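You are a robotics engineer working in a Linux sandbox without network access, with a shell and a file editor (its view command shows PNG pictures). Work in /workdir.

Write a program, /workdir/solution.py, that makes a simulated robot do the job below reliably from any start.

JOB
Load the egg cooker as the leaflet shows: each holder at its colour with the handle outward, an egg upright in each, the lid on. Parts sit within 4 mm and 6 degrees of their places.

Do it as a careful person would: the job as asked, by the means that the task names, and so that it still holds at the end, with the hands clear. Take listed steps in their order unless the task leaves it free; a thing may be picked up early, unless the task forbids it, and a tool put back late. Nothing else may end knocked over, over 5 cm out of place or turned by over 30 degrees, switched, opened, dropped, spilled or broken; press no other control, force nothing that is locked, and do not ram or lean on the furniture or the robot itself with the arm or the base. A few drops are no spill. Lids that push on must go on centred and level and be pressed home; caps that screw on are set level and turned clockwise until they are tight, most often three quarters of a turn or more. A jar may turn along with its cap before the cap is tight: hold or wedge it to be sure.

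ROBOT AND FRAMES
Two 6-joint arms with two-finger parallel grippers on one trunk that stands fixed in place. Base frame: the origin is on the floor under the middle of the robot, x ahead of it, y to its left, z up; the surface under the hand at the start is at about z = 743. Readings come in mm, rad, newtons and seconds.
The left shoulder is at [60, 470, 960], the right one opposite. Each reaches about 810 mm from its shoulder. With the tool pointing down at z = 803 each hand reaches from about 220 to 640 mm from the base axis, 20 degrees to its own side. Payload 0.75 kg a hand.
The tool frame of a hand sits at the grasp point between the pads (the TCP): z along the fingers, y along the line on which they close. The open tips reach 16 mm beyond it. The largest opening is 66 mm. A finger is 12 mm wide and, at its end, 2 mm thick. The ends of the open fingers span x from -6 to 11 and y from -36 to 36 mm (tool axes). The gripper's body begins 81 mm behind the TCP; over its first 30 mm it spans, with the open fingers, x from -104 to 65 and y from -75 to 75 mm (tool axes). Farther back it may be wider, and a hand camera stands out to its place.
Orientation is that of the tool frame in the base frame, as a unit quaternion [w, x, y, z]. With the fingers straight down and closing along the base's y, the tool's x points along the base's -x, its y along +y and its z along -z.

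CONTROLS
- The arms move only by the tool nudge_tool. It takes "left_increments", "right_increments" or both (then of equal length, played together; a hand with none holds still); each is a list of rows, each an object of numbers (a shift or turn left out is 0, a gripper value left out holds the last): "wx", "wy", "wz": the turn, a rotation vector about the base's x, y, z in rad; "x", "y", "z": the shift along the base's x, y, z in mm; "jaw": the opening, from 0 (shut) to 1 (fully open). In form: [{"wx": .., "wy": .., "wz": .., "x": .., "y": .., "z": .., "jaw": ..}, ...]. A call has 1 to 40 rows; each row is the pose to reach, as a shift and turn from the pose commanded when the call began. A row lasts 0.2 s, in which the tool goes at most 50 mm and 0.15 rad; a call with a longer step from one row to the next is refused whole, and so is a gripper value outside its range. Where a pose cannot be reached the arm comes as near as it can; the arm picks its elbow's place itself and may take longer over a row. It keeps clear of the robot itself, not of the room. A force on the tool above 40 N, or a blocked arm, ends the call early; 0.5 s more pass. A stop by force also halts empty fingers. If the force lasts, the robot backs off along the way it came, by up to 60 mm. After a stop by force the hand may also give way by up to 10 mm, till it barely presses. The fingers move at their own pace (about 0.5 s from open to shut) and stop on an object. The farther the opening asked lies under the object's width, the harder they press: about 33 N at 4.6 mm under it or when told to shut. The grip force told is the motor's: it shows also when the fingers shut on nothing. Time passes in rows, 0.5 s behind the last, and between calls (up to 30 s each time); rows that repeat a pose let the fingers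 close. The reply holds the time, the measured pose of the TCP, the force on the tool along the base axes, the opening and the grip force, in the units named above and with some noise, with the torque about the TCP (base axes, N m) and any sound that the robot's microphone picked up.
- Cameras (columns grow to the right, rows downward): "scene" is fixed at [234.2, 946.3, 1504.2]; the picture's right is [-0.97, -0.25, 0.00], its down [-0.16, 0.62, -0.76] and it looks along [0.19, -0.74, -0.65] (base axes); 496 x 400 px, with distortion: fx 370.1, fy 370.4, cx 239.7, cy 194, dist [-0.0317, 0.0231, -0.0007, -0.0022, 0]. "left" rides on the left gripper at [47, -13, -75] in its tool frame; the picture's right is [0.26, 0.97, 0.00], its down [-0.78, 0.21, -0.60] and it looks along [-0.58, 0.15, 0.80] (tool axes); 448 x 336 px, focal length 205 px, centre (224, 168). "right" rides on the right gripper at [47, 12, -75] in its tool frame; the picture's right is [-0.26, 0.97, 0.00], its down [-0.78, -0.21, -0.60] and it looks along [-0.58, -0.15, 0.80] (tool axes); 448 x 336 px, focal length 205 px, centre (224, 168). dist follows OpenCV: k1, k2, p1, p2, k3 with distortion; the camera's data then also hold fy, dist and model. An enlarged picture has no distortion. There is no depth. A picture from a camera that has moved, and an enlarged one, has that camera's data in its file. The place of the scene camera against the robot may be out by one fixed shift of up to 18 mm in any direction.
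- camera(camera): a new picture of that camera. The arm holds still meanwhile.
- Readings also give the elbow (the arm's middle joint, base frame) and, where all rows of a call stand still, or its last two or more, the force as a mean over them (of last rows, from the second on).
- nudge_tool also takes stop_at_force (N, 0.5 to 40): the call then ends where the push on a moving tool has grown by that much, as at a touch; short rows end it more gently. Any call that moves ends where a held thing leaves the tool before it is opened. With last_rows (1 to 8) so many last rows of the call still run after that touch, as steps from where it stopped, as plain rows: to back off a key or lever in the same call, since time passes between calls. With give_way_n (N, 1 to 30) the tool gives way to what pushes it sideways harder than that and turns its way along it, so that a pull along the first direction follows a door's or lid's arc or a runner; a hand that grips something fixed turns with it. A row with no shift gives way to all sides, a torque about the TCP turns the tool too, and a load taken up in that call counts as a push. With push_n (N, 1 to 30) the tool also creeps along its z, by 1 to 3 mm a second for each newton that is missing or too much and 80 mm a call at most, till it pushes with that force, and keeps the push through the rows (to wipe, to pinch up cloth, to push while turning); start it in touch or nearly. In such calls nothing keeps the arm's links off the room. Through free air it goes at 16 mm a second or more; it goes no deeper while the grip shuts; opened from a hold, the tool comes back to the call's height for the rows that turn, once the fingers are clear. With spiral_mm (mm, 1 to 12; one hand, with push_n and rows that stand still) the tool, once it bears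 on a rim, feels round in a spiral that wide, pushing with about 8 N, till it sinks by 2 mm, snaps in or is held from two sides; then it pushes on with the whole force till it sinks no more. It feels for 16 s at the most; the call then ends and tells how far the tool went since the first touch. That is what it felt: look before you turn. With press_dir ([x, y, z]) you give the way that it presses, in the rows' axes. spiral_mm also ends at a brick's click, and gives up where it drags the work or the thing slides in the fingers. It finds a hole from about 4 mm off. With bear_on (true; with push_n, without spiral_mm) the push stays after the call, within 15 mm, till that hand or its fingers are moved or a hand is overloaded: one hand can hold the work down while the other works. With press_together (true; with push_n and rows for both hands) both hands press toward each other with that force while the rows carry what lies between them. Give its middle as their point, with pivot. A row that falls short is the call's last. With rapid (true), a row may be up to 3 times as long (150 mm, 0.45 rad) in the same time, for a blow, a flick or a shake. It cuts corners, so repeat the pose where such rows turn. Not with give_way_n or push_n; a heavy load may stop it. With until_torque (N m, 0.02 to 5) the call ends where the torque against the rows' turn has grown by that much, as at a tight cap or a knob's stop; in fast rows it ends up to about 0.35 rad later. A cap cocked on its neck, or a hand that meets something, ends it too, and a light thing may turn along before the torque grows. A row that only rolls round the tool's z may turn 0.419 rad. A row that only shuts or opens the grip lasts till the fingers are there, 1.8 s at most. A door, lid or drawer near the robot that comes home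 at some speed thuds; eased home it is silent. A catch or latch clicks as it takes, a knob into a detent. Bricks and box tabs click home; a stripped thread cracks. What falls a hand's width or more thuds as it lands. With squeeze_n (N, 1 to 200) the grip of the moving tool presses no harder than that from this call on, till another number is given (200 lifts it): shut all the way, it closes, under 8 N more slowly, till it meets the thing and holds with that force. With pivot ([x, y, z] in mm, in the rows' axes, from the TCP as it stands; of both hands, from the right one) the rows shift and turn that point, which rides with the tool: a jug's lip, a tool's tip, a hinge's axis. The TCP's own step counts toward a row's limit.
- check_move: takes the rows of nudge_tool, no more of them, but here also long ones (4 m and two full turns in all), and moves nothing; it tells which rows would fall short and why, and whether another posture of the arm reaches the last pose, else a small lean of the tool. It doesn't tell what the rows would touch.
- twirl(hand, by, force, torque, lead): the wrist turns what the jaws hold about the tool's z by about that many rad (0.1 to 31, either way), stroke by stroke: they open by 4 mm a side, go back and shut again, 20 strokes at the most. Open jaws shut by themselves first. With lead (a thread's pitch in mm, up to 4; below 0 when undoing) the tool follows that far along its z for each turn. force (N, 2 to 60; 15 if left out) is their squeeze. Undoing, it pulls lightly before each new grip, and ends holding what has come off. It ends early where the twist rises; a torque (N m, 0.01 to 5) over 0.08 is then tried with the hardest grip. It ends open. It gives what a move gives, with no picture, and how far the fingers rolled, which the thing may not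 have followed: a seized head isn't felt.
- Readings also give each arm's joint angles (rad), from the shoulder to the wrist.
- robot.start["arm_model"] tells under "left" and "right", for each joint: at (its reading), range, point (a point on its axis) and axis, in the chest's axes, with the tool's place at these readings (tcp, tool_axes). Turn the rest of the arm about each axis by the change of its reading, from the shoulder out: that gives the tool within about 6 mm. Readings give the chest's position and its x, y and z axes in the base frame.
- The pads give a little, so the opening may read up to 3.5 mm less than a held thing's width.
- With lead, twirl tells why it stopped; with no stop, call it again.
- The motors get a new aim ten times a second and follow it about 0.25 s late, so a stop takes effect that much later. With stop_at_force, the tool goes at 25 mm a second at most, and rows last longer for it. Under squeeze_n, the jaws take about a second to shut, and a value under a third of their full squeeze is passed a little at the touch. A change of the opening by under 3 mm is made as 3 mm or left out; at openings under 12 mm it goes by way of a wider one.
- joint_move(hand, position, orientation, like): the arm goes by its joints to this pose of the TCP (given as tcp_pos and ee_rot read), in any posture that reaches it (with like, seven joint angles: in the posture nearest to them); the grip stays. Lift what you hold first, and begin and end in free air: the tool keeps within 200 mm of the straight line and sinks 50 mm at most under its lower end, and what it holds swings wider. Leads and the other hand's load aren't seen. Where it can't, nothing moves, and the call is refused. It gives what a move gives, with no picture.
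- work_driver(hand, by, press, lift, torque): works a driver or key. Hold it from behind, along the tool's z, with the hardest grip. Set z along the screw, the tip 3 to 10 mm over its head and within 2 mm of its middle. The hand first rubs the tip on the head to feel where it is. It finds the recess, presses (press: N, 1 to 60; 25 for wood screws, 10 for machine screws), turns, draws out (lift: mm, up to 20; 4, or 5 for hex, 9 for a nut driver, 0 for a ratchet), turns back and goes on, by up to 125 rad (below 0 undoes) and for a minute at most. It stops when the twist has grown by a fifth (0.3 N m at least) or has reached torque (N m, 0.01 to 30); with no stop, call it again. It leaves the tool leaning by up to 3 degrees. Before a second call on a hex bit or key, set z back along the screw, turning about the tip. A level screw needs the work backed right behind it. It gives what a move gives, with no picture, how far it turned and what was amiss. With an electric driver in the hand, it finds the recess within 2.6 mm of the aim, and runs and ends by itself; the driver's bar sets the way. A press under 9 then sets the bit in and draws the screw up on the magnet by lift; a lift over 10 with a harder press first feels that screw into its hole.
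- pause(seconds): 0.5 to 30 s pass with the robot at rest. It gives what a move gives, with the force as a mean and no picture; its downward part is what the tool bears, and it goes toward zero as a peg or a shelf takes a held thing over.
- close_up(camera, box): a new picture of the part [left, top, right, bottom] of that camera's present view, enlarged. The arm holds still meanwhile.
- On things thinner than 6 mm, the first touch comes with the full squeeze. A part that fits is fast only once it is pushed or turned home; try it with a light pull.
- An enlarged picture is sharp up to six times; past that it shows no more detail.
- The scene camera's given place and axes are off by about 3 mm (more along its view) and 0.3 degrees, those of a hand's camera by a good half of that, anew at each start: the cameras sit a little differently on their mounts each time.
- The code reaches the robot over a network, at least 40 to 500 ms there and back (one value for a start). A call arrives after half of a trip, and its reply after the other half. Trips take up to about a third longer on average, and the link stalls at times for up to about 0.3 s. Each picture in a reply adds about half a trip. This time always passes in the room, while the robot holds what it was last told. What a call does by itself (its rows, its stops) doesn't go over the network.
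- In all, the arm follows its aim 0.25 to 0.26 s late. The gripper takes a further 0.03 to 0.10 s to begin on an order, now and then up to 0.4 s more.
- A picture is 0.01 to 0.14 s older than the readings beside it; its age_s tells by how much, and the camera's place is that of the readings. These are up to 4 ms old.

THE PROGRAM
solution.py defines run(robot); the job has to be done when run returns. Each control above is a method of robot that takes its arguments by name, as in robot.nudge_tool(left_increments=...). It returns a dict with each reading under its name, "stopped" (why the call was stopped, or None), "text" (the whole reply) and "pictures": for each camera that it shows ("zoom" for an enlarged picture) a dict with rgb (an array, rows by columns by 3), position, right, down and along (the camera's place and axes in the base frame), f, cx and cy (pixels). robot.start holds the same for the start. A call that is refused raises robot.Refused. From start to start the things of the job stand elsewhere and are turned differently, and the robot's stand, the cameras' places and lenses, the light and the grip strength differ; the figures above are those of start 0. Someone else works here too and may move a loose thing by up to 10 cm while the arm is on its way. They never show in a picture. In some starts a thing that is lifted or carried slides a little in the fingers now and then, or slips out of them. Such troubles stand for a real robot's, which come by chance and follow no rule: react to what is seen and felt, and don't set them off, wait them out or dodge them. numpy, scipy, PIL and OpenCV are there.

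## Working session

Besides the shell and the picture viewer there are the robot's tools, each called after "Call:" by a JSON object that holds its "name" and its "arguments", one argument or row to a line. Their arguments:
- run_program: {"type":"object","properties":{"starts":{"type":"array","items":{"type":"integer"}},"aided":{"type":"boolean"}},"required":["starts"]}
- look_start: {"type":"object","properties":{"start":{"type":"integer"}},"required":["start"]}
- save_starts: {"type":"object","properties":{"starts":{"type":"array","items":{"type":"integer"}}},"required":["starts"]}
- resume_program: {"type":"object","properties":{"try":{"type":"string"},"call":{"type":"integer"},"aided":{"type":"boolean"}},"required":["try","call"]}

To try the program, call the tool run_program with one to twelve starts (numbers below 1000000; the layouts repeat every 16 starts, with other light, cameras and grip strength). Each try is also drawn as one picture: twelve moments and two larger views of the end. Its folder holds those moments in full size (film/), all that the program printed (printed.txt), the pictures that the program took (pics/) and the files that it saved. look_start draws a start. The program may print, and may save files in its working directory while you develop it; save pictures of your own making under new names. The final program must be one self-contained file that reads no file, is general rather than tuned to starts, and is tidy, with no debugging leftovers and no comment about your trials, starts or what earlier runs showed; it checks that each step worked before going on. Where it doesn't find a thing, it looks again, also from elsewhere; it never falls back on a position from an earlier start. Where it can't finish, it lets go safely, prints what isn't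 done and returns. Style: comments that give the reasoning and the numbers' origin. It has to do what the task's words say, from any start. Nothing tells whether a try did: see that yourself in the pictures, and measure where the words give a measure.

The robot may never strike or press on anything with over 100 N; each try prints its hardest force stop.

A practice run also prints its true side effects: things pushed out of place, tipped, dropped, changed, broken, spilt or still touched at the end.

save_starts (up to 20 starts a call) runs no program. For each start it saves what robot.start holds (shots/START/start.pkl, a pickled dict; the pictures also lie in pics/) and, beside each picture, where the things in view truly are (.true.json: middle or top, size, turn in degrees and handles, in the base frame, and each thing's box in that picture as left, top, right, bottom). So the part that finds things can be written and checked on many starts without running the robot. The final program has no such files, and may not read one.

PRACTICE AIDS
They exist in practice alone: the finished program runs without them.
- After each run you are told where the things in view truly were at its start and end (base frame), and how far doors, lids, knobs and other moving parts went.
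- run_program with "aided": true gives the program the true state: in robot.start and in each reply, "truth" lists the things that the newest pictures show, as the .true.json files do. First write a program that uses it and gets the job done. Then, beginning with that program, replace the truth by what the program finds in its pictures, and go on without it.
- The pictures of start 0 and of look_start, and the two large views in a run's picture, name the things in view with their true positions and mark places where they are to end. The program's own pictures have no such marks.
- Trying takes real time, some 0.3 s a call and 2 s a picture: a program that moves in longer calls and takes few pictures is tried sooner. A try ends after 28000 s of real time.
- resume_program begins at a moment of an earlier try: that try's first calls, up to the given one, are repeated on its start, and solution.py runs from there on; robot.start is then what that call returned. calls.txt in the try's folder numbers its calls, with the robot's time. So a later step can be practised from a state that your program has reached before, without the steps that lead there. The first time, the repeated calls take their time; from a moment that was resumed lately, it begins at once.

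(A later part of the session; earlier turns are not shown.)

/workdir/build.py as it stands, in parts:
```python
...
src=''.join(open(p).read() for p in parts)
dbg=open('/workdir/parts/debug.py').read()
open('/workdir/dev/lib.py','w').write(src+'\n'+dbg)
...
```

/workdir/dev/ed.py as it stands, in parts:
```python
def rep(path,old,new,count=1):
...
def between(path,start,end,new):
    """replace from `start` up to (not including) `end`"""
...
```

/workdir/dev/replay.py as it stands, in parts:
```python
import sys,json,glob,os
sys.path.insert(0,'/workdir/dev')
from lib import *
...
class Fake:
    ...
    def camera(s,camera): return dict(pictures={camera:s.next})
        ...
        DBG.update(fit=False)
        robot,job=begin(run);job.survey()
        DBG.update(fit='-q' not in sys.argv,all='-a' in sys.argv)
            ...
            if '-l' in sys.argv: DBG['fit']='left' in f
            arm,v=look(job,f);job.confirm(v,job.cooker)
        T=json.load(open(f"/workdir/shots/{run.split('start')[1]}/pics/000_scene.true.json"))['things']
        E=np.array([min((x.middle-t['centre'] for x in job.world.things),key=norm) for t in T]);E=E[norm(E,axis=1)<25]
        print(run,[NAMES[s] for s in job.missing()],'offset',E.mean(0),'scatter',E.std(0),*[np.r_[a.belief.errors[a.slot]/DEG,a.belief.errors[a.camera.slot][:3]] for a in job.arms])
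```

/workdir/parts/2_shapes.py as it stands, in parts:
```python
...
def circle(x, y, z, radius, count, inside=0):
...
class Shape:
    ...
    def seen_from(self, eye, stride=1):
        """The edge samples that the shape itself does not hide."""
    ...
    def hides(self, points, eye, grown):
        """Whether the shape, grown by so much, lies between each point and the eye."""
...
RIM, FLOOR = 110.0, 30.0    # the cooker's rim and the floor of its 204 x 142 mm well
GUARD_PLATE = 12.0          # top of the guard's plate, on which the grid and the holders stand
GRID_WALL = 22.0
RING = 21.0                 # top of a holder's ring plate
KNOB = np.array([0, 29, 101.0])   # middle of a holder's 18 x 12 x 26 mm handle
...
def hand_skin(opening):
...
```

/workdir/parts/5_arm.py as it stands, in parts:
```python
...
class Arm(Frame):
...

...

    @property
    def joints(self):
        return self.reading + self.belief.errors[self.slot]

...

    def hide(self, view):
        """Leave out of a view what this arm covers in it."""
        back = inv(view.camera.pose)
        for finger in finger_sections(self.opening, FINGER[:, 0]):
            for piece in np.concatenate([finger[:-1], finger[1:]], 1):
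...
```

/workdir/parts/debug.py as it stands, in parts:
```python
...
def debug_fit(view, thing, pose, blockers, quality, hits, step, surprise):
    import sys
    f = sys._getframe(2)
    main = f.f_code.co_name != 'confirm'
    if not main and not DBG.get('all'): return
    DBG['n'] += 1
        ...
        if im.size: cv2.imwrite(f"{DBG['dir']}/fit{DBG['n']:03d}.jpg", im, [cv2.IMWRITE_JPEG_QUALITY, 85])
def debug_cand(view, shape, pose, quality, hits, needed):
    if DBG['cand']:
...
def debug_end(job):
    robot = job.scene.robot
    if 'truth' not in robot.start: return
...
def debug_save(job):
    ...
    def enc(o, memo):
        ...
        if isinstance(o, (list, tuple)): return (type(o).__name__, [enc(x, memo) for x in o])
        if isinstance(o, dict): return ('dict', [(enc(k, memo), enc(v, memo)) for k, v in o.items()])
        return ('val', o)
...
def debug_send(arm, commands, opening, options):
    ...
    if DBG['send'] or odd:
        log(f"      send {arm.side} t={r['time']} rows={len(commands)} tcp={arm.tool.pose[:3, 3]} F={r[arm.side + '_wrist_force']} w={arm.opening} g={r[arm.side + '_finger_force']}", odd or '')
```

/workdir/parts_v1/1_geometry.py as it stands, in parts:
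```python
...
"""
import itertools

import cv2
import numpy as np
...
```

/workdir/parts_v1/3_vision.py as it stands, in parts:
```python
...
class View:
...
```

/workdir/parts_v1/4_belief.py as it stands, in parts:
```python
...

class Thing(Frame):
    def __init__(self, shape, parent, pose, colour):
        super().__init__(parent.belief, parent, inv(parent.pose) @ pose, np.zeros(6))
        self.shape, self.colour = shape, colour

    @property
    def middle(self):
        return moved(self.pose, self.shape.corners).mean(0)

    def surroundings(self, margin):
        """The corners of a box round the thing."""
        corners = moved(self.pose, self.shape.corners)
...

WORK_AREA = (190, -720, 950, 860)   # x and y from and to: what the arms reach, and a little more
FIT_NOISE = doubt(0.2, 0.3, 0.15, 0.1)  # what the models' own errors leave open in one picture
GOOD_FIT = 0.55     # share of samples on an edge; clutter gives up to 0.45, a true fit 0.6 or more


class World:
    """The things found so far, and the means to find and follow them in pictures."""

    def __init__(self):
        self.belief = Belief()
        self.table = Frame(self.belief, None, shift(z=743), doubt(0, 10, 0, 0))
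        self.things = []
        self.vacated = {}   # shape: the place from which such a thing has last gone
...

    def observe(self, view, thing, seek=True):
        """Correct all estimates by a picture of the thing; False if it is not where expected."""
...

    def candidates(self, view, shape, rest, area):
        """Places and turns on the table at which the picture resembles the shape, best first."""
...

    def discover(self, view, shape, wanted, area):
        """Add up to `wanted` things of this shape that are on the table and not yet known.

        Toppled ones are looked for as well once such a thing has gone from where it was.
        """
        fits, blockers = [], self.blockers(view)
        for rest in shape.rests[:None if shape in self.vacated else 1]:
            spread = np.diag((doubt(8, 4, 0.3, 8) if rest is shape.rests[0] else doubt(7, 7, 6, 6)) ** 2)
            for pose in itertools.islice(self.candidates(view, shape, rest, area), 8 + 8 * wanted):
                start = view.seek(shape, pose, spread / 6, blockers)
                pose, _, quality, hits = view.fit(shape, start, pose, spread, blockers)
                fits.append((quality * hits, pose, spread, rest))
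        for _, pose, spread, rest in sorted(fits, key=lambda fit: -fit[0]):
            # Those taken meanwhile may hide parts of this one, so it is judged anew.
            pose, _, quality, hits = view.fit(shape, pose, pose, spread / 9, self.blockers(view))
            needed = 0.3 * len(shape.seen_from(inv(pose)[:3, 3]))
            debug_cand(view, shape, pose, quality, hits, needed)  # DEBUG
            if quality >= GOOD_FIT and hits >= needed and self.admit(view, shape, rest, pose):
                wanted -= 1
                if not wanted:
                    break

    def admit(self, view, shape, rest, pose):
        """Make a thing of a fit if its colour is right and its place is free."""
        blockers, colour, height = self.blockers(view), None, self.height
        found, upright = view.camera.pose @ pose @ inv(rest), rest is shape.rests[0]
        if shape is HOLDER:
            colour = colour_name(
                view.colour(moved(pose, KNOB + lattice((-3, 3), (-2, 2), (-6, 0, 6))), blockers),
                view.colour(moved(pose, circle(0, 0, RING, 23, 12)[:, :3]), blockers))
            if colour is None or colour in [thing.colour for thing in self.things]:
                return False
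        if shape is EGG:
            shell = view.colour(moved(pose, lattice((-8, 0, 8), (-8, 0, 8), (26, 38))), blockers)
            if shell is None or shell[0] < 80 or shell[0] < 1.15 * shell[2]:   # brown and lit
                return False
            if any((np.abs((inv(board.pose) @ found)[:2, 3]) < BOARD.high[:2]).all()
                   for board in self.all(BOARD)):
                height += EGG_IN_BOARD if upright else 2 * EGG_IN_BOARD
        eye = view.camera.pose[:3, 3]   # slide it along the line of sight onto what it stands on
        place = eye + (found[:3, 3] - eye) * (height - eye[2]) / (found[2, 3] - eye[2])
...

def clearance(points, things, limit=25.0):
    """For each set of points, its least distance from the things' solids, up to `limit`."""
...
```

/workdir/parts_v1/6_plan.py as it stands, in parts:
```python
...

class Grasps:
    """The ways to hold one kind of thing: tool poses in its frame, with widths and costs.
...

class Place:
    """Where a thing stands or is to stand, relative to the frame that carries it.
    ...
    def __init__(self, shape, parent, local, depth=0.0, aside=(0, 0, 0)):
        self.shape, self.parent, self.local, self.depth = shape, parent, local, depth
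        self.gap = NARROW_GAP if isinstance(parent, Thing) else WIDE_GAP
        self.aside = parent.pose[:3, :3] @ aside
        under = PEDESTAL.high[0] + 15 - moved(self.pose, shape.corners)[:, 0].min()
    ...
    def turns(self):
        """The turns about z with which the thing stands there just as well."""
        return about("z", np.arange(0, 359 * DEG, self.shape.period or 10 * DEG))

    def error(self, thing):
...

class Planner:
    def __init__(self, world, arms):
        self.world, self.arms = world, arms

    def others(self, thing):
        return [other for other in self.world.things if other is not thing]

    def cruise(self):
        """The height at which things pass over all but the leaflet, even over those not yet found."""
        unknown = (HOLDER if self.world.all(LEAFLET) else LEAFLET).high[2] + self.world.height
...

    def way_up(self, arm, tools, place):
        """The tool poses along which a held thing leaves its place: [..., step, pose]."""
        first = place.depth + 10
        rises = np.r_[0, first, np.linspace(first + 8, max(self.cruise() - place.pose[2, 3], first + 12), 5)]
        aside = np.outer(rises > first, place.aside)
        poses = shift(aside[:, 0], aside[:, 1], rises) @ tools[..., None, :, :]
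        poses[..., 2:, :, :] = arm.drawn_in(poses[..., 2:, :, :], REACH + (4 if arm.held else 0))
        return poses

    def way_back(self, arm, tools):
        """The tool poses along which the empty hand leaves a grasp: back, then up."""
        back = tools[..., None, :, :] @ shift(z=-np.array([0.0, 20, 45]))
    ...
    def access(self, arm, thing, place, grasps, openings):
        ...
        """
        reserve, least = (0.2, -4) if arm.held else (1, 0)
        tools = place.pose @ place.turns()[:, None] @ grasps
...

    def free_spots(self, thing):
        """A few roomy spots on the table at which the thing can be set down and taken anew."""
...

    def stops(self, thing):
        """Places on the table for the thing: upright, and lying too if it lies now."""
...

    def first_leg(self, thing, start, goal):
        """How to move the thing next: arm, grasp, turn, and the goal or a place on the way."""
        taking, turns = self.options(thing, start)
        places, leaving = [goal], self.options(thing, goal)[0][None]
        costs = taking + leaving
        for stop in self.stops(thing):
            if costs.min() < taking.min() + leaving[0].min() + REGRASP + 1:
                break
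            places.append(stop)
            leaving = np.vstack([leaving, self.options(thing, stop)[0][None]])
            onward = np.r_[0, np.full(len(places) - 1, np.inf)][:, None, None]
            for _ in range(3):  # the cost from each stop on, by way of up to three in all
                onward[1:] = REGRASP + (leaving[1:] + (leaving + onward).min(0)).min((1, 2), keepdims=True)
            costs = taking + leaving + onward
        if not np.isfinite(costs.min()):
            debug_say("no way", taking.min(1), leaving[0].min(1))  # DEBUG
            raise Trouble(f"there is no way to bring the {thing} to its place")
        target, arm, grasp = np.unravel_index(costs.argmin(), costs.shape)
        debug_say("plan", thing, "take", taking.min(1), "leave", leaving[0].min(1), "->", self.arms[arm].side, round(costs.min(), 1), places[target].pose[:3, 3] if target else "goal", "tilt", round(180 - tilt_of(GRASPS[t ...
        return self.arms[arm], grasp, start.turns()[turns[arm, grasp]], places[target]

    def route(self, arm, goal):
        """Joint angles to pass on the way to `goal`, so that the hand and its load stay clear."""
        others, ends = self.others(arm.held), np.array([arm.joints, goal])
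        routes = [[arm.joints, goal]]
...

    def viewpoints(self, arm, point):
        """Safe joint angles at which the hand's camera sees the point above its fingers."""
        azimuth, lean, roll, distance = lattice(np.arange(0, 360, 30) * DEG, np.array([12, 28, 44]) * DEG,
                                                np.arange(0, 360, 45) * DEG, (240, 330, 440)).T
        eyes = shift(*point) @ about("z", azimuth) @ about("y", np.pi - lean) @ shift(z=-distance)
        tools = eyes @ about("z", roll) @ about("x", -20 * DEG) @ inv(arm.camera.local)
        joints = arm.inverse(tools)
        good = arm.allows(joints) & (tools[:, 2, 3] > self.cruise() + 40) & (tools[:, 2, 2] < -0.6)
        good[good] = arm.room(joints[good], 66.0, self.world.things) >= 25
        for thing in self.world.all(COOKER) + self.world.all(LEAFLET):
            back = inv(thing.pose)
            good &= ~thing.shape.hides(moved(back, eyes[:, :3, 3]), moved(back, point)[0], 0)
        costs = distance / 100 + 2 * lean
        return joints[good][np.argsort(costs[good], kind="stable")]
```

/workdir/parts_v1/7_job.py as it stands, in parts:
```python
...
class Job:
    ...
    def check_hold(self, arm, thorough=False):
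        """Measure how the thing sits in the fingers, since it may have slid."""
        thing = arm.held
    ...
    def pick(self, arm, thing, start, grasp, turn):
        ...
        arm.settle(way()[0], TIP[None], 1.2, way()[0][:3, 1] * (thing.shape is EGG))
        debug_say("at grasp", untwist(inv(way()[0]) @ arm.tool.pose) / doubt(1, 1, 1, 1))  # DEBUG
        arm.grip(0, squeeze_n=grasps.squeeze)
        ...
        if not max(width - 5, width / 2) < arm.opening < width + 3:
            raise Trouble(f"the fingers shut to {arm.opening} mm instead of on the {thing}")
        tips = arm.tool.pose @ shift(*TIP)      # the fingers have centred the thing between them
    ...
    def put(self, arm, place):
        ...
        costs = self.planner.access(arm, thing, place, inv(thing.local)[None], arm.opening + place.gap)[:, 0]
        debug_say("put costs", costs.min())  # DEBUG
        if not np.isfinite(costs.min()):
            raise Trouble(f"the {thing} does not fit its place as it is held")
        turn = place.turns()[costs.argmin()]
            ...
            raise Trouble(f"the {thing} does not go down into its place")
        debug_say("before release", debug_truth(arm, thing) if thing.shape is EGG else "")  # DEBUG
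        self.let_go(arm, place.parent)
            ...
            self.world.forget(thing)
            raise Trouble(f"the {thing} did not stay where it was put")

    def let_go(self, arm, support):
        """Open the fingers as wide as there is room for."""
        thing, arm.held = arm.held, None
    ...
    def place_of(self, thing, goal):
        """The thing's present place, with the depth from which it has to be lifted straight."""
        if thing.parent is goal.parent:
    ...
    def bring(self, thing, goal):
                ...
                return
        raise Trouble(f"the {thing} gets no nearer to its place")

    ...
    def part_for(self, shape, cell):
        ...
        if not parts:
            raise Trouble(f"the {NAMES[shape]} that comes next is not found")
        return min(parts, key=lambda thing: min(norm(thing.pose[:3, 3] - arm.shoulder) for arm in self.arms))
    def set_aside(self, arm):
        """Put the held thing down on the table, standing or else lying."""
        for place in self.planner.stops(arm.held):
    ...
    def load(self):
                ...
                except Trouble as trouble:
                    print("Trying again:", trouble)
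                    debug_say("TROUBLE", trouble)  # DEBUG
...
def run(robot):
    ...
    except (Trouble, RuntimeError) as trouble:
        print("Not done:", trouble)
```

```bash
cd /workdir && python3 - <<'E'
import sys; sys.path.insert(0,'dev')
from ed import *
rep('1_geometry.py','import itertools\n','import itertools\nfrom collections import Counter\n')
between('4_belief.py','class Thing(Frame)','    @property\n    def middle','''class Thing(Frame):
    def __init__(self, shape, parent, pose):
        super().__init__(parent.belief, parent, inv(parent.pose) @ pose, np.zeros(6))
        self.shape = shape
        self.votes = Counter()  # a holder's colour as the pictures have shown it

    @property
    def colour(self):
        return max(self.votes, key=self.votes.get, default=None)

''')
between('4_belief.py','WORK_AREA = ','class World','''WORK_AREA = (190, -720, 950, 860)   # x and y from and to: what the arms reach, and a little more
FIT_NOISE = doubt(0.2, 0.3, 0.15, 0.1)  # what the models' own errors leave open in one picture
GOOD_FIT = 0.55     # share of samples on an edge; a true fit has 0.6 or more


def handle_colour(view, pose, blockers):
    handle = KNOB + lattice((-3, 3), (-2, 2), (-6, 0, 6))
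    ring = circle(0, 0, RING, 23, 12)[:, :3]
    return colour_name(*(view.colour(moved(pose, points), blockers) for points in (handle, ring)))


''')
between('4_belief.py','    def observe(self','    def candidates(self','''    def match(self, view, thing, seek=True):
        """Fit the thing to a picture: the share of samples that agree (0 if it is not there),
        the pose, and the arguments for correcting the belief."""
        expected, slopes = self.belief.predict(view.camera, thing)
        spread = slopes @ self.belief.covariance @ slopes.T + np.diag(FIT_NOISE ** 2)
        # Distance comes from apparent size, which blur and bevels falsify by about 0.15 mm a side.
        sight = inv(expected)[:3, 3] * 0.15 / thing.shape.radius
        spread[:3, :3] += np.outer(sight, sight)
        blockers = self.blockers(view, thing)
        starts = [expected] + ([view.seek(thing.shape, expected, spread, blockers)] if seek else [])
        if np.allclose(starts[0], starts[-1]):
            starts = starts[:1]
        pose, information, quality, hits = max(
            (view.fit(thing.shape, start, expected, spread, blockers) for start in starts),
            key=lambda fit: fit[2] * fit[3])
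        step = untwist(inv(expected) @ pose)
        surprise = step @ inv(spread) @ step
        debug_fit(view, thing, pose, blockers, quality, hits, step, surprise)  # DEBUG
        good = quality >= GOOD_FIT and hits >= 20 and surprise < 40     # 6 is usual for six numbers
        return good * quality, pose, (slopes, spread, step, information)

    def observe(self, view, thing, nudged=False, seek=True):
        """Correct all estimates by a picture of the thing; False if it is not where expected.

        With `nudged` it may have been pushed or have slid a little, if that fits clearly better.
        """
        quality, pose, correction = self.match(view, thing, seek)
        if nudged and quality < 0.88:
            before = self.belief.covariance.copy()
            standing = thing.parent is self.table and tilt_of(thing.pose) < 1
            thing.loosen(doubt(6, 0, 0, 6) if standing else doubt(4, 4, 5, 5), shift(*thing.middle))
            loose = self.match(view, thing)
            if loose[0] > quality + 0.1:
                quality, pose, correction = loose
            else:
                self.belief.covariance = before
        if quality:
            self.belief.correct(*correction)
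            name = thing.shape is HOLDER and handle_colour(view, pose, self.blockers(view, thing))
            if name:
                thing.votes[name] += view.focal / pose[2, 3]
        return quality > 0

''')
between('4_belief.py','    def discover(self','def clearance','''    def discover(self, view, shape, wanted, area):
        """Add up to `wanted` things of this shape that are on the table and not yet known.

        Toppled ones are looked for as well once such a thing has gone from where it was.
        """
        fits, blockers = [], self.blockers(view)
        for rest in shape.rests[:None if shape in self.vacated else 1]:
            deviation = doubt(8, 4, 0.3, 8) if rest is shape.rests[0] else doubt(7, 7, 6, 6)
            spread = np.diag(deviation ** 2)
            for pose in itertools.islice(self.candidates(view, shape, rest, area), 8 + 8 * wanted):
                start = view.seek(shape, pose, spread / 6, blockers)
                pose, _, quality, hits = view.fit(shape, start, pose, spread, blockers)
                fits.append((quality ** 2 * hits, pose, spread, rest))
        for _, pose, spread, rest in sorted(fits, key=lambda fit: -fit[0]):
            # Those taken meanwhile may hide parts of this one, so it is judged anew.
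            pose, _, quality, hits = view.fit(shape, pose, pose, spread / 9, self.blockers(view))
            needed = 0.3 * len(shape.seen_from(inv(pose)[:3, 3]))
            debug_cand(view, shape, pose, quality, hits, needed)  # DEBUG
            # Among so many candidates some fit clutter, and the more easily the smaller they are.
            if hits >= needed and quality >= GOOD_FIT + 11 / hits:
                wanted -= self.admit(view, shape, rest, pose)
            if not wanted:
                break

    def admit(self, view, shape, rest, pose):
        """Make a thing of a fit if its colour is right and its place is free."""
        blockers, height = self.blockers(view), self.height
        found, upright = view.camera.pose @ pose @ inv(rest), rest is shape.rests[0]
        deviation = doubt(30, 0.3, 0.1, 10) if upright else doubt(30, 2, 4, 10)
        taken = [None] + [thing.colour for thing in self.things]
        if shape is HOLDER and handle_colour(view, pose, blockers) in taken:
            return False
        if shape is EGG:
            shell = view.colour(moved(pose, lattice((-8, 0, 8), (-8, 0, 8), (26, 38))), blockers)
            if shell is None or shell[0] < 80 or shell[0] < 1.15 * shell[2]:   # brown and lit
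                return False
            if any((np.abs((inv(board.pose) @ found)[:2, 3]) < BOARD.high[:2]).all()
                   for board in self.all(BOARD)):
                height += EGG_IN_BOARD if upright else 2 * EGG_IN_BOARD
                if EGG in self.vacated:     # after a fall it may lean in its hole
                    deviation = doubt(30, 2, 12, 10)
        eye = view.camera.pose[:3, 3]   # slide it along the line of sight onto what it stands on
        place = eye + (found[:3, 3] - eye) * (height - eye[2]) / (found[2, 3] - eye[2])
        standing = flat(*place, yaw_of(found)) @ rest
        others = [thing for thing in self.things if {thing.shape, shape} != {EGG, BOARD}]
        middle = moved(standing, shape.corners).mean(0)
        if (clearance(moved(standing, shape.skin)[None], others)[0] < -4
                or any(norm(thing.middle - middle) < 30 for thing in others)):
            return False
        thing = Thing(shape, self.table, standing)
        thing.loosen(deviation, shift(*middle))
        if not self.observe(view, thing, seek=False):
            return False
        self.things.append(thing)
        debug_say("found", thing, thing.middle, round(tilt_of(thing.pose) / DEG))  # DEBUG
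        return True


''')
rep('debug.py','''    f = sys._getframe(2)
    main = f.f_code.co_name != 'confirm'
''','''    f = sys._getframe(3)
    main = f.f_code.co_name != 'take_in'
''')

between('6_plan.py','class Grasps','class Place','''def pinch(tips, width, azimuths, cost=0.0, beyond=0.0, lean=78, rolls=(0,)):
    """Grasps round one place of the finger tips' middle: tool poses, widths and costs.

    The fingers close along one of the `azimuths` and reach `beyond` that place.  The tool leans
    about the closing line by up to `lean`, and across it by one of the `rolls` (all in degrees).
    """
    azimuth, lean, roll = lattice(azimuths, np.arange(-lean, lean + 1, 6), rolls).T * DEG
    poses = (shift(*tips) @ about("z", azimuth) @ about("x", roll) @ about("y", np.pi + lean)
             @ shift(z=beyond) @ shift(*-TIP))
    costs = cost + (lean / (40 * DEG)) ** 2 + (roll / (14 * DEG)) ** 2
    return poses, np.full(len(poses), width), costs


class Grasps:
    """The ways to hold one kind of thing: those pinches in which only the tips touch it."""

    def __init__(self, shape, squeeze, pinches):
        poses, widths, costs = map(np.concatenate, zip(*pinches))
        skin = moved(poses, hand_skin(widths + 10))
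        free = shape.distance(skin.reshape(-1, 3)).reshape(len(poses), -1).min(1) > 1.5
        self.poses, self.widths, self.costs = poses[free], widths[free], costs[free]
        self.squeeze = squeeze


GRASPS = {
    GUARD: Grasps(GUARD, 200, [pinch((0, 0, 20), 4, [0]), pinch((0, 0, 22), 44, [90], 3)]),
    # A grid whose fin is out of reach can still be brought nearer by a pair of its walls.
    GRID: Grasps(GRID, 200, [pinch((0, 0, 36), 4, [0]), pinch((0, 0, 40), 44, [90], 3, 4)]
                 + [pinch((11 * side, 0, 41), 4, [0], 2) for side in SIDES]
                 + [pinch((35 * side, 37, 14), 16, [90, 270], 6) for side in SIDES]
                 + [pinch((68, 0, 14), 24, [0, 180], 6)]),
    HOLDER: Grasps(HOLDER, 200, [pinch(KNOB - (0, 0, 3), 12, [0, 180], 0, 2),
                                 pinch(KNOB - (0, 0, 3), 18, [90, 270], 0.5, 2)]),
    LID: Grasps(LID, 200, [pinch((0, 0, 24), 22, range(0, 180, 15), 0, 4)]),
    # Eggs get a light squeeze.  A deep grasp is the safest, but the corner cells may only have
    # room for one that ends above the waist.
    EGG: Grasps(EGG, 12, [pinch((0, 0, EGG_WAIST), 43, [0], 0, 5)]
                + [pinch((0, 0, EGG_WAIST), 43, [0], cost, beyond, 48, range(-18, 19, 6))
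                   for cost, beyond in ((1, 1), (2, -3), (4, -6))]),
}
WIDE_GAP, NARROW_GAP = 22.0, 6.0    # fingers wider than a thing: on the table, in the cooker
REGRASP = 2.5   # what setting a thing down and taking it anew costs in itself


''')
rep('6_plan.py','''        self.gap = NARROW_GAP if isinstance(parent, Thing) else WIDE_GAP
''','''        self.in_cooker = isinstance(parent, Thing)
        self.gap = NARROW_GAP if self.in_cooker else WIDE_GAP
''')
rep('6_plan.py','''        return about("z", np.arange(0, 359 * DEG, self.shape.period or 10 * DEG))
''','''        step = self.shape.period or (5 if self.in_cooker else 15) * DEG
        return about("z", np.arange(0, 359 * DEG, step))
''')
rep('6_plan.py','''class Planner:
    def __init__(self, world, arms):
        self.world, self.arms = world, arms

    def others(self, thing):
        return [other for other in self.world.things if other is not thing]
''','''class Planner:
    """Chooses grasps and ways that the arms can reach and that keep clear of all known things."""

    def __init__(self, world, arms):
        self.world, self.arms = world, arms

    def others(self, thing):
        return [other for other in self.world.things if thing not in (other, other.parent)]
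''')
between('6_plan.py','    def way_up(self','    def way_back','''    def way_up(self, arm, tools, place):
        """The tool poses along which a held thing leaves its place: [..., step, pose]."""
        first = place.depth + 10
        last = max(self.cruise() - place.pose[2, 3], first + 12)
        rises = np.r_[0, first, np.linspace(first + 8, last, 5)]
        aside = np.outer(rises > first, place.aside)
        poses = shift(aside[:, 0], aside[:, 1], rises) @ tools[..., None, :, :]
        poses[..., 2:, :, :] = arm.drawn_in(poses[..., 2:, :, :], REACH + (4 if arm.held else 0))
        return poses

''')
rep('6_plan.py','(0.2, -4) if arm.held else (1, 0)','(0.2, -3) if arm.held else (1, -1)')
between('6_plan.py','    def free_spots(self','    def stops(self','''    def blindness(self, arm, shape):
        """A cost for each grasp in which the hand's camera sees too little to aim the thing."""
        grasps, costs = GRASPS[shape], []
        if shape is EGG:    # it sits right before the camera in every grasp
            return 0 * grasps.costs
        view = View(np.zeros((*arm.camera.size[::-1], 3)), arm.camera.focal, arm.camera.centre,
                    arm.camera)
        arm.hide(view, grasps.widths[0])
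        for pose in inv(grasps.poses @ arm.camera.local):
            costs.append((max(90 - len(view.visible(shape, pose, [])), 0) / 22) ** 2)
        return costs

    def free_spots(self, thing):
        """A few roomy spots on the table at which the thing can be set down and taken anew."""
        others, radius = self.others(thing), norm(thing.shape.high - thing.shape.low) / 2
        spots = lattice(np.arange(200, 620, 15), np.arange(-450, 600, 15), [self.world.height])
        room = clearance(spots[:, None] + lattice([0], [0], (3, 20, 60, 100)), others, 200) - radius
        reaches = np.array([norm(spots[:, :2] - arm.shoulder[:2], axis=1) for arm in self.arms])
        chosen = []
        for reach in [reaches.max(0)] * 3 + [reaches.min(0)] * 2:   # for both arms, then for either
            cost = (np.maximum(reach - 540, 0) + 2 * np.maximum(60 - room, 0)
                    + 0.05 * norm(spots - thing.pose[:3, 3], axis=1))
            cost[room < 15] = np.inf
            for spot in chosen:
                cost[norm(spots - spot, axis=1) < 55] = np.inf
            if np.isfinite(cost.min()):
                chosen.append(spots[cost.argmin()])
        return chosen

''')
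between('6_plan.py','    def first_leg(self','    def route(self','''    def first_leg(self, thing, start, goal):
        """How to move the thing next: arm, grasp, turn, and the goal or a place on the way."""
        taking, turns = self.options(thing, start)
        blind = [self.blindness(arm, thing.shape) for arm in self.arms]
        places, leaving = [goal], self.options(thing, goal)[0][None] + blind
        costs = taking + leaving
        for stop in self.stops(thing):
            if not costs.min() > taking.min() + leaving[0].min() + REGRASP + 1:
                break
            places.append(stop)
            leaving = np.vstack([leaving, self.options(thing, stop)[0][None]])
            onward = np.r_[0, np.full(len(places) - 1, np.inf)][:, None, None]
            for _ in range(3):  # the cost from each stop on, by way of up to three in all
                legs = leaving[1:] + (leaving + onward).min(0)
                onward[1:] = REGRASP + legs.min((1, 2), keepdims=True)
            costs = taking + leaving + onward
        if not np.isfinite(costs.min()):
            debug_say("no way", taking.min(1), leaving[0].min(1))  # DEBUG
            raise Trouble(f"no hand can bring the {thing} to its place")
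        target, arm, grasp = np.unravel_index(costs.argmin(), costs.shape)
        debug_plan(self, thing, taking, leaving, costs, places, target, arm, grasp)  # DEBUG
        return self.arms[arm], grasp, start.turns()[turns[arm, grasp]], places[target]

''')
between('6_plan.py','    def viewpoints(self',None,'''    def viewpoints(self, arm, point):
        """Safe joint angles at which the hand's camera sees the point above its fingers."""
        azimuth, lean, roll, distance = lattice(
            np.arange(0, 360, 30) * DEG, np.array([12, 28, 44, 58]) * DEG,
            np.arange(0, 360, 45) * DEG, (240, 330, 440)).T
        eyes = shift(*point) @ about("z", azimuth) @ about("y", np.pi - lean) @ shift(z=-distance)
        tools = eyes @ about("z", roll) @ about("x", -20 * DEG) @ inv(arm.camera.local)
        joints = arm.inverse(tools)
        good = arm.allows(joints) & (tools[:, 2, 3] > self.cruise() + 40) & (tools[:, 2, 2] < -0.5)
        if good.any():
            good[good] = arm.room(joints[good], 66.0, self.world.things) >= 25
        for thing in self.world.all(COOKER) + self.world.all(LEAFLET):
            back = inv(thing.pose)
            good &= ~thing.shape.hides(moved(back, eyes[:, :3, 3]), moved(back, point)[0], 0)
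        costs = distance / 100 + 3 * lean + np.abs(joints[:, 5]) / 2
        return joints[good][np.argsort(costs[good], kind="stable")]

    def park(self, but=None):
        for arm in self.arms:
            if arm is not but and norm(arm.joints - arm.parked) > 0.3:
                arm.follow(self.route(arm, arm.parked), 36)

    def travel(self, arm, joints, opening=None):
        self.park(but=arm)
        arm.follow(self.route(arm, joints), 25 if arm.held else 36, opening)


''')
rep('5_arm.py','''    def hide(self, view):''','''    def hide(self, view, opening=None):''')
rep('5_arm.py','finger_sections(self.opening, FINGER','finger_sections(opening or self.opening, FINGER')
rep('debug.py','def debug_cand(','''def debug_plan(self, thing, taking, leaving, costs, places, target, arm, grasp):
    G = GRASPS[thing.shape]; P = G.poses[grasp]
    debug_say("plan", thing, "take", taking.min(1), "leave", leaving[0].min(1), "->", self.arms[arm].side, round(costs.min(), 1), places[target].pose[:2, 3] if target else "goal",
              "lean/roll", np.arcsin(P[2, :2]) / DEG, "w", G.widths[grasp], "tips", moved(P, TIP)[0], len(places))
def debug_cand(''')
E
cat > parts/7_look.py <<'E'
# ------------------------------------------------------------------------------------- looking

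WANTED = {COOKER: 1, LEAFLET: 1, GUARD: 1, GRID: 1, LID: 1, BOARD: 1, EGG: 6, HOLDER: 6}
CELLS = [(x, side) for side in (1, -1) for x in COLUMNS]    # the leaflet fills the far row first


class Lookout:
    """Finds the things and keeps track of them, with the scene's and the hands' cameras."""

    def __init__(self, robot, planner):
        self.planner, self.world, self.arms = planner, planner.world, planner.arms
        self.scene = Camera(robot, "scene", self.world.belief, None, doubt(10, 10, 0.3, 0.3))
        self.marks = {cell: Counter() for cell in CELLS}    # the colours read on the rim

    def overview(self, points, per_mm):
        """The scene camera's picture of the points, without what the arms hide."""
        view = self.scene.view(points, per_mm)
        for arm in self.arms:
            arm.hide(view)
        return view

    def tour(self, point, count, arms=None):
        """Pictures of a point by the nearest hand, from postures that differ widely."""
        for arm in sorted(arms or self.arms, key=lambda arm: norm(arm.shoulder - point)):
            postures = self.planner.viewpoints(arm, point)
            postures = postures[np.abs(postures[:, 5]) < 2.4]
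            if len(postures):
                novelty = np.full(len(postures), np.inf)
                for _ in range(count):
                    posture = postures[novelty.argmax()]
                    novelty = np.minimum(novelty, norm(postures - posture, axis=1))
                    self.planner.travel(arm, posture, 66)
                    yield arm.look()
                return

    def take_in(self, view, but=None):
        """Correct the estimates by all that a picture shows; returns what it should show but
        does not."""
        absent = []
        for thing in self.planner.others(but):
            share = self.world.share_in_view(view, thing) if thing.shape is not LEAFLET else 0
            if share > 0.2 and self.world.observe(view, thing):
                if thing.shape is COOKER:
                    self.read_marks(view, thing)
            elif share > 0.7:
                debug_say("absent", thing, round(share, 2), round(norm(view.camera.pose[:3, 3] - thing.middle)))  # DEBUG
                absent.append(thing)
        return absent

    def confirm(self, view, thing):
        """Whether the thing is seen.  What is round it comes first, since that fixes the camera."""
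        self.take_in(view, thing)
        return self.world.observe(view, thing, nudged=True)

    def look_again(self, thing):
        """Look for the thing from other sides, and forget it if it is not there."""
        if any(self.confirm(view, thing) for view in self.tour(thing.middle, 3)):
            return True
        self.world.forget(thing)
        return False

    def read_marks(self, view, cooker):
        pose, blockers = inv(view.camera.pose) @ cooker.pose, self.world.blockers(view, cooker)
        for x, side in CELLS:
            mark, metal = (view.colour(moved(pose @ shift(x, side * MARK_ROW, RIM),
                                             lattice(along, (-2, 2), [0])), blockers)
                           for along in ((-10, -3, 3, 10), (-28, -23, 23, 28)))
            name = colour_name(mark, metal)
            if name:
                self.marks[x, side][name] += 1

    def missing(self):
        return [shape for shape, count in WANTED.items() if len(self.world.all(shape)) < count]

    def take_stock(self, view, area):
        """Forget the loose things that have gone from their places, and find those missing."""
        world = self.world
        for thing in self.take_in(view):
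            inside = (thing.middle[:2] > area[:2]).all() and (thing.middle[:2] < area[2:]).all()
            loose = thing.parent is world.table and thing.shape is not COOKER
            if inside and loose and not world.observe(view, thing, nudged=True):
                world.forget(thing)
        for shape in self.missing():
            world.discover(view, shape, WANTED[shape] - len(world.all(shape)), area)

    def survey(self):
        self.planner.park()
        heights = self.world.height + np.array([-8, 157])
        view = self.overview(lattice(WORK_AREA[::2], WORK_AREA[1::2], heights), 1.0)
        self.take_stock(view, WORK_AREA)
        return view

    def search(self, overview):
        """Look with the hands for what is still missing, first where the overview is blind."""
        spots = lattice(np.arange(230, 860, 40), np.arange(-560, 780, 40), [self.world.height + 20])
        spots = spots[clearance(spots[:, None], self.world.things) > 20]
        doubts = np.where(overview.shows(spots, self.world), 0.05, 1.0)
        doubts[np.min([norm(spots - arm.shoulder, axis=1) for arm in self.arms], 0) > 830] *= 0.1
        for shape in self.world.vacated.keys() & self.missing():
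            doubts[norm(spots - self.world.vacated[shape], axis=1) < 130] += 1
        for _ in range(10):
            if not self.missing():
                break
            nearness = np.exp(-(norm(spots[:, None] - spots, axis=2) / 70) ** 2)
            spot = spots[(nearness @ doubts).argmax()]
            distance = norm(spots - spot, axis=1)
            debug_say("search", spot, [NAMES[s] for s in self.missing()])  # DEBUG
            for view in self.tour(spot, 2):
                self.take_stock(view, np.r_[spot[:2] - 190, spot[:2] + 190])
                doubts[view.shows(spots, self.world) & (distance < 160)] *= 0.25
                if not self.missing():
                    break
            doubts[distance < 70] *= 0.3


E
git mv 2>/dev/null; rm parts/7_job.py
cat > parts/8_transfer.py <<'E'
# ------------------------------------------------------------------------------- moving things

class Transfer:
    """One arm's handling of one thing, from the grasp to the release."""

    def __init__(self, lookout, arm, thing):
        self.lookout, self.planner, self.world = lookout, lookout.planner, lookout.world
        self.arm, self.thing = arm, thing
        self.place = self.turn = None   # where the thing is to go, and turned how

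    def grasp(self, start, grasp, turn):
        """Go to the thing, looking on the way whether it is still there, and shut the fingers."""
        arm, thing, grasps = self.arm, self.thing, GRASPS[self.thing.shape]
        hold, width = turn @ grasps.poses[grasp], grasps.widths[grasp]
        arm.hold = hold  # DEBUG

        def way():
            return self.planner.way_back(arm, thing.pose @ hold)

        self.planner.travel(arm, arm.inverse(way()[-1]), width + start.gap)
        for steps in ([3, 2], [1], []):
            self.check_table(arm.look())
            if steps:
                arm.follow(arm.inverse(way()[steps]), 20)
        arm.settle(way()[1], TIP[None], start.gap / 6)
        arm.follow(arm.inverse(way()[:1]), 8)
        # A finger that meets a standing egg 1 mm early rolls it by over 2 degrees.
        arm.settle(way()[0], TIP[None], 1.2, way()[0][:3, 1] * (thing.shape is EGG))
        debug_say("at grasp", untwist(inv(way()[0]) @ arm.tool.pose) / doubt(1, 1, 1, 1))  # DEBUG
        arm.grip(0, squeeze_n=grasps.squeeze)
        debug_say("closed", arm.opening, untwist(inv(way()[0]) @ arm.tool.pose) / doubt(1, 1, 1, 1), debug_truth(arm, thing) if thing.shape is EGG else "")  # DEBUG
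        if not max(width - 6, width / 2) < arm.opening < width + 3:
            raise Trouble(f"the fingers shut to {arm.opening} mm instead of on the {thing}")
        tips = arm.tool.pose @ shift(*TIP)      # the fingers have centred the thing between them
        off_centre = (inv(tips) @ way()[0] @ shift(*TIP))[1, 3]
        thing.attach(arm.tool, shift(*-off_centre * tips[:3, 1]) @ thing.pose)
        thing.loosen(np.r_[1, 0.3, 1, np.full(3, 1.5 * DEG)], tips)
        arm.held = thing

    def check_table(self, view):
        """Make sure that nobody has moved the thing or one of its neighbours."""
        thing, world = self.thing, self.world
        doubtful = [other for other in self.lookout.take_in(view, thing)
                    if other.parent is world.table and other.shape in GRASPS
                    and norm(other.middle - thing.middle) < 150]
        if world.share_in_view(view, thing) > 0.3:
            doubtful.insert(0, thing)
        for other in doubtful:
            if not world.observe(view, other, nudged=True) and not self.seen_from_afar(other):
                world.forget(other)
                raise Trouble(f"the {other} is no longer where it was")

    def seen_from_afar(self, thing):
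        return self.lookout.confirm(self.lookout.overview(thing.surroundings(12), 2), thing)

    def check_hold(self, thorough=False):
        """Measure how the thing sits in the fingers, since it may have slid."""
        arm, thing = self.arm, self.thing
        thing.loosen(np.r_[0.5, 0.05, 0.5, np.array([0.3, 1, 0.3]) * DEG], arm.tool.pose @ shift(*TIP))
        seen = self.lookout.confirm(arm.look(), thing)
        if thorough or not seen:
            seen |= self.seen_from_afar(thing)
        debug_say("in hand", seen, arm.opening, untwist(arm.hold @ thing.local) / doubt(1, 1, 1, 1), debug_truth(arm, thing) if thorough else "")  # DEBUG
        return seen

    def lift(self, start):
        arm = self.arm
        arm.follow(arm.nearest_joints(self.planner.way_up(arm, arm.tool.pose, start)[1:]), 12)
        if not self.check_hold():
            raise Trouble(f"the {self.thing} is not seen in the hand")

    def aim_at(self, place):
        arm, thing = self.arm, self.thing
        costs = self.planner.access(arm, thing, place, inv(thing.local)[None], arm.opening + place.gap)
        debug_say("put costs", costs.min())  # DEBUG
        if not np.isfinite(costs.min()):
            raise Trouble(f"the {thing} does not fit its place as it is held")
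        # Of turns that are equally good, take the one that is nearest.
        swing = norm(untwist(inv(place.pose @ place.turns()) @ thing.pose)[:, 3:], axis=1)
        self.place, self.turn = place, place.turns()[(costs[:, 0] + 0.02 * swing).argmin()]

    def tool(self, rise=0.0):
        """The tool's pose that holds the thing so far above its place."""
        return shift(z=rise) @ self.place.pose @ self.turn @ inv(self.thing.local)

    def height(self):
        return self.thing.pose[2, 3] - self.place.pose[2, 3]

    def move_to(self, rise, pace):
        heights = np.linspace(self.height(), rise, 2 + int(abs(self.height() - rise) / 10))[1:]
        self.arm.follow(self.arm.inverse(self.tool(heights)), pace)
        debug_say("down", rise, self.place.error(self.thing), self.arm.reply[self.arm.side + "_wrist_force"])  # DEBUG

    def steady(self, rise):
        self.arm.settle(self.tool(rise), moved(self.thing.local, self.thing.shape.corners[::2]), 1.2)
        debug_say("hover", self.place.error(self.thing))  # DEBUG

    def put(self, place):
        """Carry the thing over the place and lower it into it; where it catches, try again."""
        arm = self.arm
        self.aim_at(place)
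        self.planner.travel(arm, arm.inverse(self.planner.way_up(arm, self.tool(), place)[-1]))
        self.check_hold(thorough=True)
        arm.follow(arm.inverse(self.planner.way_up(arm, self.tool(), place)[:0:-1]), 12)
        for _ in range(4):
            self.check_hold(thorough=True)
            if self.enter() and self.touch_down():
                return self.release()
            self.move_to(place.depth + 8, 8)
        raise Trouble(f"the {self.thing} does not go down into its place")

    def enter(self):
        """Lower the thing past the edge at which a close fit begins."""
        depth = self.place.depth
        self.steady(depth + 6)
        if depth > 15:
            self.move_to(depth - 12, 5)
            self.check_hold()
            if self.height() > depth - 6 or norm(self.place.error(self.thing)[3:5]) > 3:
                return False
            self.move_to(6, 8)
        return True

    def touch_down(self):
        self.steady(4)
        if self.thing.shape is EGG and not self.place.in_cooker:
            # Dragged along the table by 2 mm an egg tips over, so it is let go just above it.
            for rise in (1.5, 1, 0.5, 0):
                if self.height() > 1.8:
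                    self.move_to(rise, 3)
        else:
            self.move_to(0, 3)
            for depth in (2.5, 4.5, 7):     # until the thing stays behind the command
                self.arm.press(self.tool(), depth)
                debug_say("press", depth, self.place.error(self.thing), self.arm.reply[self.arm.side + "_wrist_force"])  # DEBUG
                if self.height() > 2.2 - depth:
                    break
        return self.height() < (5 if self.place.in_cooker else 9)

    def let_go(self, support):
        """Open the fingers as wide as there is room for."""
        arm, thing = self.arm, self.thing
        arm.held = None
        thing.attach(support, thing.pose)
        thing.loosen(doubt(1.5, 1.5, 2, 2), shift(*thing.middle))
        gaps = np.linspace(NARROW_GAP, WIDE_GAP + 2, 7)
        joints = arm.inverse(self.planner.way_back(arm, arm.tool.pose)[:3])
        others = self.planner.others(thing)
        roomy = [arm.room(joints, arm.opening + gap, others).min() > 3 for gap in gaps]
        arm.grip(arm.opening + max(gaps[roomy], default=NARROW_GAP))

    def release(self):
        """Let go, draw back, and see whether the thing has stayed."""
        arm, thing = self.arm, self.thing
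        debug_say("before release", debug_truth(arm, thing) if thing.shape is EGG else "")  # DEBUG
        self.let_go(self.place.parent)
        if not self.place.in_cooker and tilt_of(self.place.pose) == 0:  # the table levels it
            thing.attach(self.world.table, flat(*thing.pose[:2, 3], self.world.height, yaw_of(thing.pose)))
            thing.loosen(doubt(2.5, 0.3, 1.5 if thing.shape is EGG else 0.1, 2))
        way = arm.nearest_joints(self.planner.way_back(arm, arm.tool.pose))
        arm.follow(way[1:3], 10)
        seen = self.lookout.confirm(arm.look(), thing)
        arm.follow(way[3:], 20)
        debug_say("left", seen, self.place.error(thing), debug_truth(arm, thing))  # DEBUG
        if not seen and not self.lookout.look_again(thing):
            raise Trouble(f"the {thing} did not stay where it was put")


E
cat > parts/9_job.py <<'E'
# ------------------------------------------------------------------------------------- the job

STEPS = ([(GUARD, None), (GRID, None)] + [(HOLDER, cell) for cell in CELLS]
         + [(EGG, cell) for cell in CELLS] + [(LID, None)])
ATTEMPTS = 7


class Job:
    def __init__(self, robot):
        self.world = World()
        self.arms = [Arm(robot, self.world, side) for side in ("left", "right")]
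        self.planner = Planner(self.world, self.arms)
        self.lookout = Lookout(robot, self.planner)
        self.loaded = {}    # step: the thing that has been seen to sit in its place

    @property
    def cooker(self):
        if not self.world.all(COOKER):
            raise Trouble("the cooker is not found")
        return self.world.all(COOKER)[0]

    def prepare(self):
        """Find everything, and learn each arm's errors from five pictures of the cooker."""
        for arm in self.arms:
            arm.take_over()
        for arm in self.arms:
            arm.follow([np.r_[arm.joints[0], arm.parked[1:]], arm.parked], 35)
        overview = self.lookout.survey()
        if not self.world.all(COOKER):
            self.lookout.search(self.lookout.survey())
        for arm in self.arms[::-1]:
            for view in self.lookout.tour(self.cooker.pose[:3, 3] + (0, 0, RIM), 5, [arm]):
                self.lookout.take_in(view)
        self.lookout.search(overview)
        debug_say("cooker", self.cooker.pose[:3, 3], yaw_of(self.cooker.pose) / DEG, [dict(m) for m in self.lookout.marks.values()], [dict(t.votes) for t in self.world.all(HOLDER)])  # DEBUG

    def seat(self, shape, cell):
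        """The place that the leaflet shows for a part."""
        floor = FLOOR + GUARD_PLATE
        if shape is GUARD:      # its feet are set in, so the close fit begins at the plate
            return Place(shape, self.cooker, shift(z=FLOOR), RIM - FLOOR - 8)
        if shape is GRID:
            return Place(shape, self.cooker, shift(z=floor), RIM - floor)
        if shape is LID:        # it passes between the handles
            return Place(shape, self.cooker, shift(z=RIM - LID_RIB), 48)
        if shape is EGG:        # it keeps away from the handle's stem for as long as it can
            return Place(shape, self.loaded[HOLDER, cell], shift(z=EGG_IN_RING), 6, (0, -7, 0))
        x, side = cell
        return Place(shape, self.cooker, flat(x, side * ROW, floor, (side - 1) * np.pi / 2), GRID_WALL)

    def goal(self, shape, cell):
        """The place to aim for.  A holder has 2 mm of play in the grid, which has some itself;
        the aim uses up to 0.7 mm of it toward the leaflet's place."""
        place = self.seat(shape, cell)
        if shape is HOLDER:
            grid = self.loaded[GRID, None].local
            square = flat(*grid[:2, 3], 0, wrapped(yaw_of(grid), np.pi)) @ place.local
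            place.local = shift(*np.clip((place.local - square)[:3, 3], -0.7, 0.7)) @ square
        return place

    def misfit(self, step, thing):
        """How much of the tolerance of 4 mm and 6 degrees the thing uses up."""
        error = self.seat(*step).error(thing)
        return max(norm(error[:3]) / 4, norm(error[3:]) / (9 if thing.shape is EGG else 6))

    def part_for(self, shape, cell):
        parts = [thing for thing in self.world.all(shape) if thing not in self.loaded.values()]
        if shape is HOLDER:
            marks = self.lookout.marks[cell]
            parts = [thing for thing in parts if marks[thing.colour] > sum(marks.values()) / 2]
        if not parts:
            raise Trouble(f"the {NAMES[shape]} that comes next is not found")
        # One that is in the cooker already comes first, then the nearest: it may bar the others.
        return min(parts, key=lambda thing: (thing.parent is self.world.table, min(
            norm(thing.pose[:3, 3] - arm.shoulder) for arm in self.arms)))

    def place_of(self, thing, goal):
        """The thing's present place, with the depth from which it has to be lifted straight."""
        if thing.parent is goal.parent:
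            return Place(thing.shape, thing.parent, thing.local, goal.depth)
        raised = thing.shape is EGG and thing.pose[2, 3] > self.world.height + EGG_IN_BOARD / 2
        return Place(thing.shape, thing.parent, thing.local, 10 * raised)

    def bring(self, thing, goal):
        for _ in range(6):
            start = self.place_of(thing, goal)
            arm, grasp, turn, target = self.planner.first_leg(thing, start, goal)
            transfer = Transfer(self.lookout, arm, thing)
            transfer.grasp(start, grasp, turn)
            if target is goal and norm(goal.error(thing)[:3]) < 6:      # it only needs setting right
                transfer.aim_at(goal)
                transfer.touch_down()
                transfer.release()
            else:
                transfer.lift(start)
                transfer.put(target)
            if target is goal:
                return
        raise Trouble(f"the {thing} gets no nearer to its place")

    def set_aside(self, arm):
        """Put the held thing down on the table, standing or else lying."""
        rise = self.planner.cruise() - arm.held.surroundings(0)[:, 2].min()
        if rise > 0:
            arm.follow(arm.nearest_joints(shift(z=np.linspace(0, rise, 8)[1:]) @ arm.tool.pose), 12)
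        transfer = Transfer(self.lookout, arm, arm.held)
        for place in self.planner.stops(arm.held):
            try:
                transfer.aim_at(place)
            except Trouble:
                continue
            return transfer.put(place)
        raise Trouble(f"there is no place to set the {arm.held} down")

    def free_hand(self, arm, goal):
        """After a trouble: see what the hand still holds, put that down, and get clear."""
        thing = arm.held
        if thing:
            arm.grip(0)
            if arm.opening > 2:
                return self.set_aside(arm)
            arm.held = None
            thing.attach(goal.parent, goal.pose)    # over its place it may have fallen into it
            thing.loosen(doubt(3, 3, 6, 3), shift(*thing.middle))
        if arm.tool.pose[2, 3] < self.planner.cruise() + 10:
            arm.grip(arm.opening + 6)
            arm.follow(arm.nearest_joints(self.planner.way_back(arm, arm.tool.pose)[1:]), 15)

    def do(self, step):
        for _ in range(ATTEMPTS):
            try:
                part = self.loaded.pop(step, None) or self.part_for(*step)
                self.bring(part, self.goal(*step))
                debug_say("misfit", self.misfit(step, part), self.seat(*step).error(part))  # DEBUG
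                if self.misfit(step, part) < 0.75:
                    self.loaded[step] = part
                    return
            except Trouble as trouble:
                print("Trying again:", trouble)
                debug_say("TROUBLE", trouble)  # DEBUG
                for arm in self.arms:
                    self.free_hand(arm, self.goal(*step))
                self.lookout.search(self.lookout.survey())
        raise Trouble("gave up")

    def load(self):
        for step in STEPS[len(self.loaded):]:
            self.do(step)
            debug_save(self)  # DEBUG
        self.planner.park()


def run(robot):
    job = Job(robot)
    try:
        job.prepare()
        debug_save(job)  # DEBUG
        job.load()
        debug_end(job)  # DEBUG
    except Trouble as trouble:
        print("Not done:", trouble)
E
python3 - <<'E'
import sys; sys.path.insert(0,'/workdir/dev')
from ed import *
rep('debug.py','job.scene','job.lookout.scene',0)
rep('debug.py',"        if isinstance(o, dict):","        if isinstance(o, Counter): return ('val', o)\n        if isinstance(o, dict):")
rep('/workdir/dev/replay.py','job.survey()','job.lookout.survey()')
rep('/workdir/dev/replay.py','job.confirm(v,job.cooker)','job.lookout.take_in(v)')
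rep('/workdir/dev/replay.py',"a.belief.errors[a.camera.slot][:3]] for a in job.arms])","a.belief.errors[a.stand.slot][:3]] for a in job.arms]);print('   ',[dict(m) for m in job.lookout.marks.values()], [{k:round(float(v),1) for k,v in t.votes.items()} for t in job.world.all(HOLDER)])")
E
python3 build.py lib; export OMP_NUM_THREADS=1; (python3 dev/replay.py -q runs/022_start{0,2,3,4} > /tmp/a.txt 2>&1 &  python3 dev/replay.py -q runs/022_start{5,6,7,8} > /tmp/b.txt 2>&1; wait); cat /tmp/a.txt /tmp/b.txt
```

```text
Traceback (most recent call last):
  File "/workdir/dev/replay.py", line 35, in <module>
    print(run,[NAMES[s] for s in job.missing()],'offset',E.mean(0),'scatter',E.std(0),*[np.r_[a.belief.errors[a.slot]/DEG,a.belief.errors[a.stand.slot][:3]] for a in job.arms]);print('   ',[dict(m) for m in job.lookout.marks.values()], [{k:round(float(v),1) for k,v in t.votes.items()} for t in job.world.all(HOLDER)])
                                 ^^^^^^^^^^^
AttributeError: 'Job' object has no attribute 'missing'
Traceback (most recent call last):
  File "/workdir/dev/replay.py", line 35, in <module>
    print(run,[NAMES[s] for s in job.missing()],'offset',E.mean(0),'scatter',E.std(0),*[np.r_[a.belief.errors[a.slot]/DEG,a.belief.errors[a.stand.slot][:3]] for a in job.arms]);print('   ',[dict(m) for m in job.lookout.marks.values()], [{k:round(float(v),1) for k,v in t.votes.items()} for t in job.world.all(HOLDER)])
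                                 ^^^^^^^^^^^
AttributeError: 'Job' object has no attribute 'missing'
```

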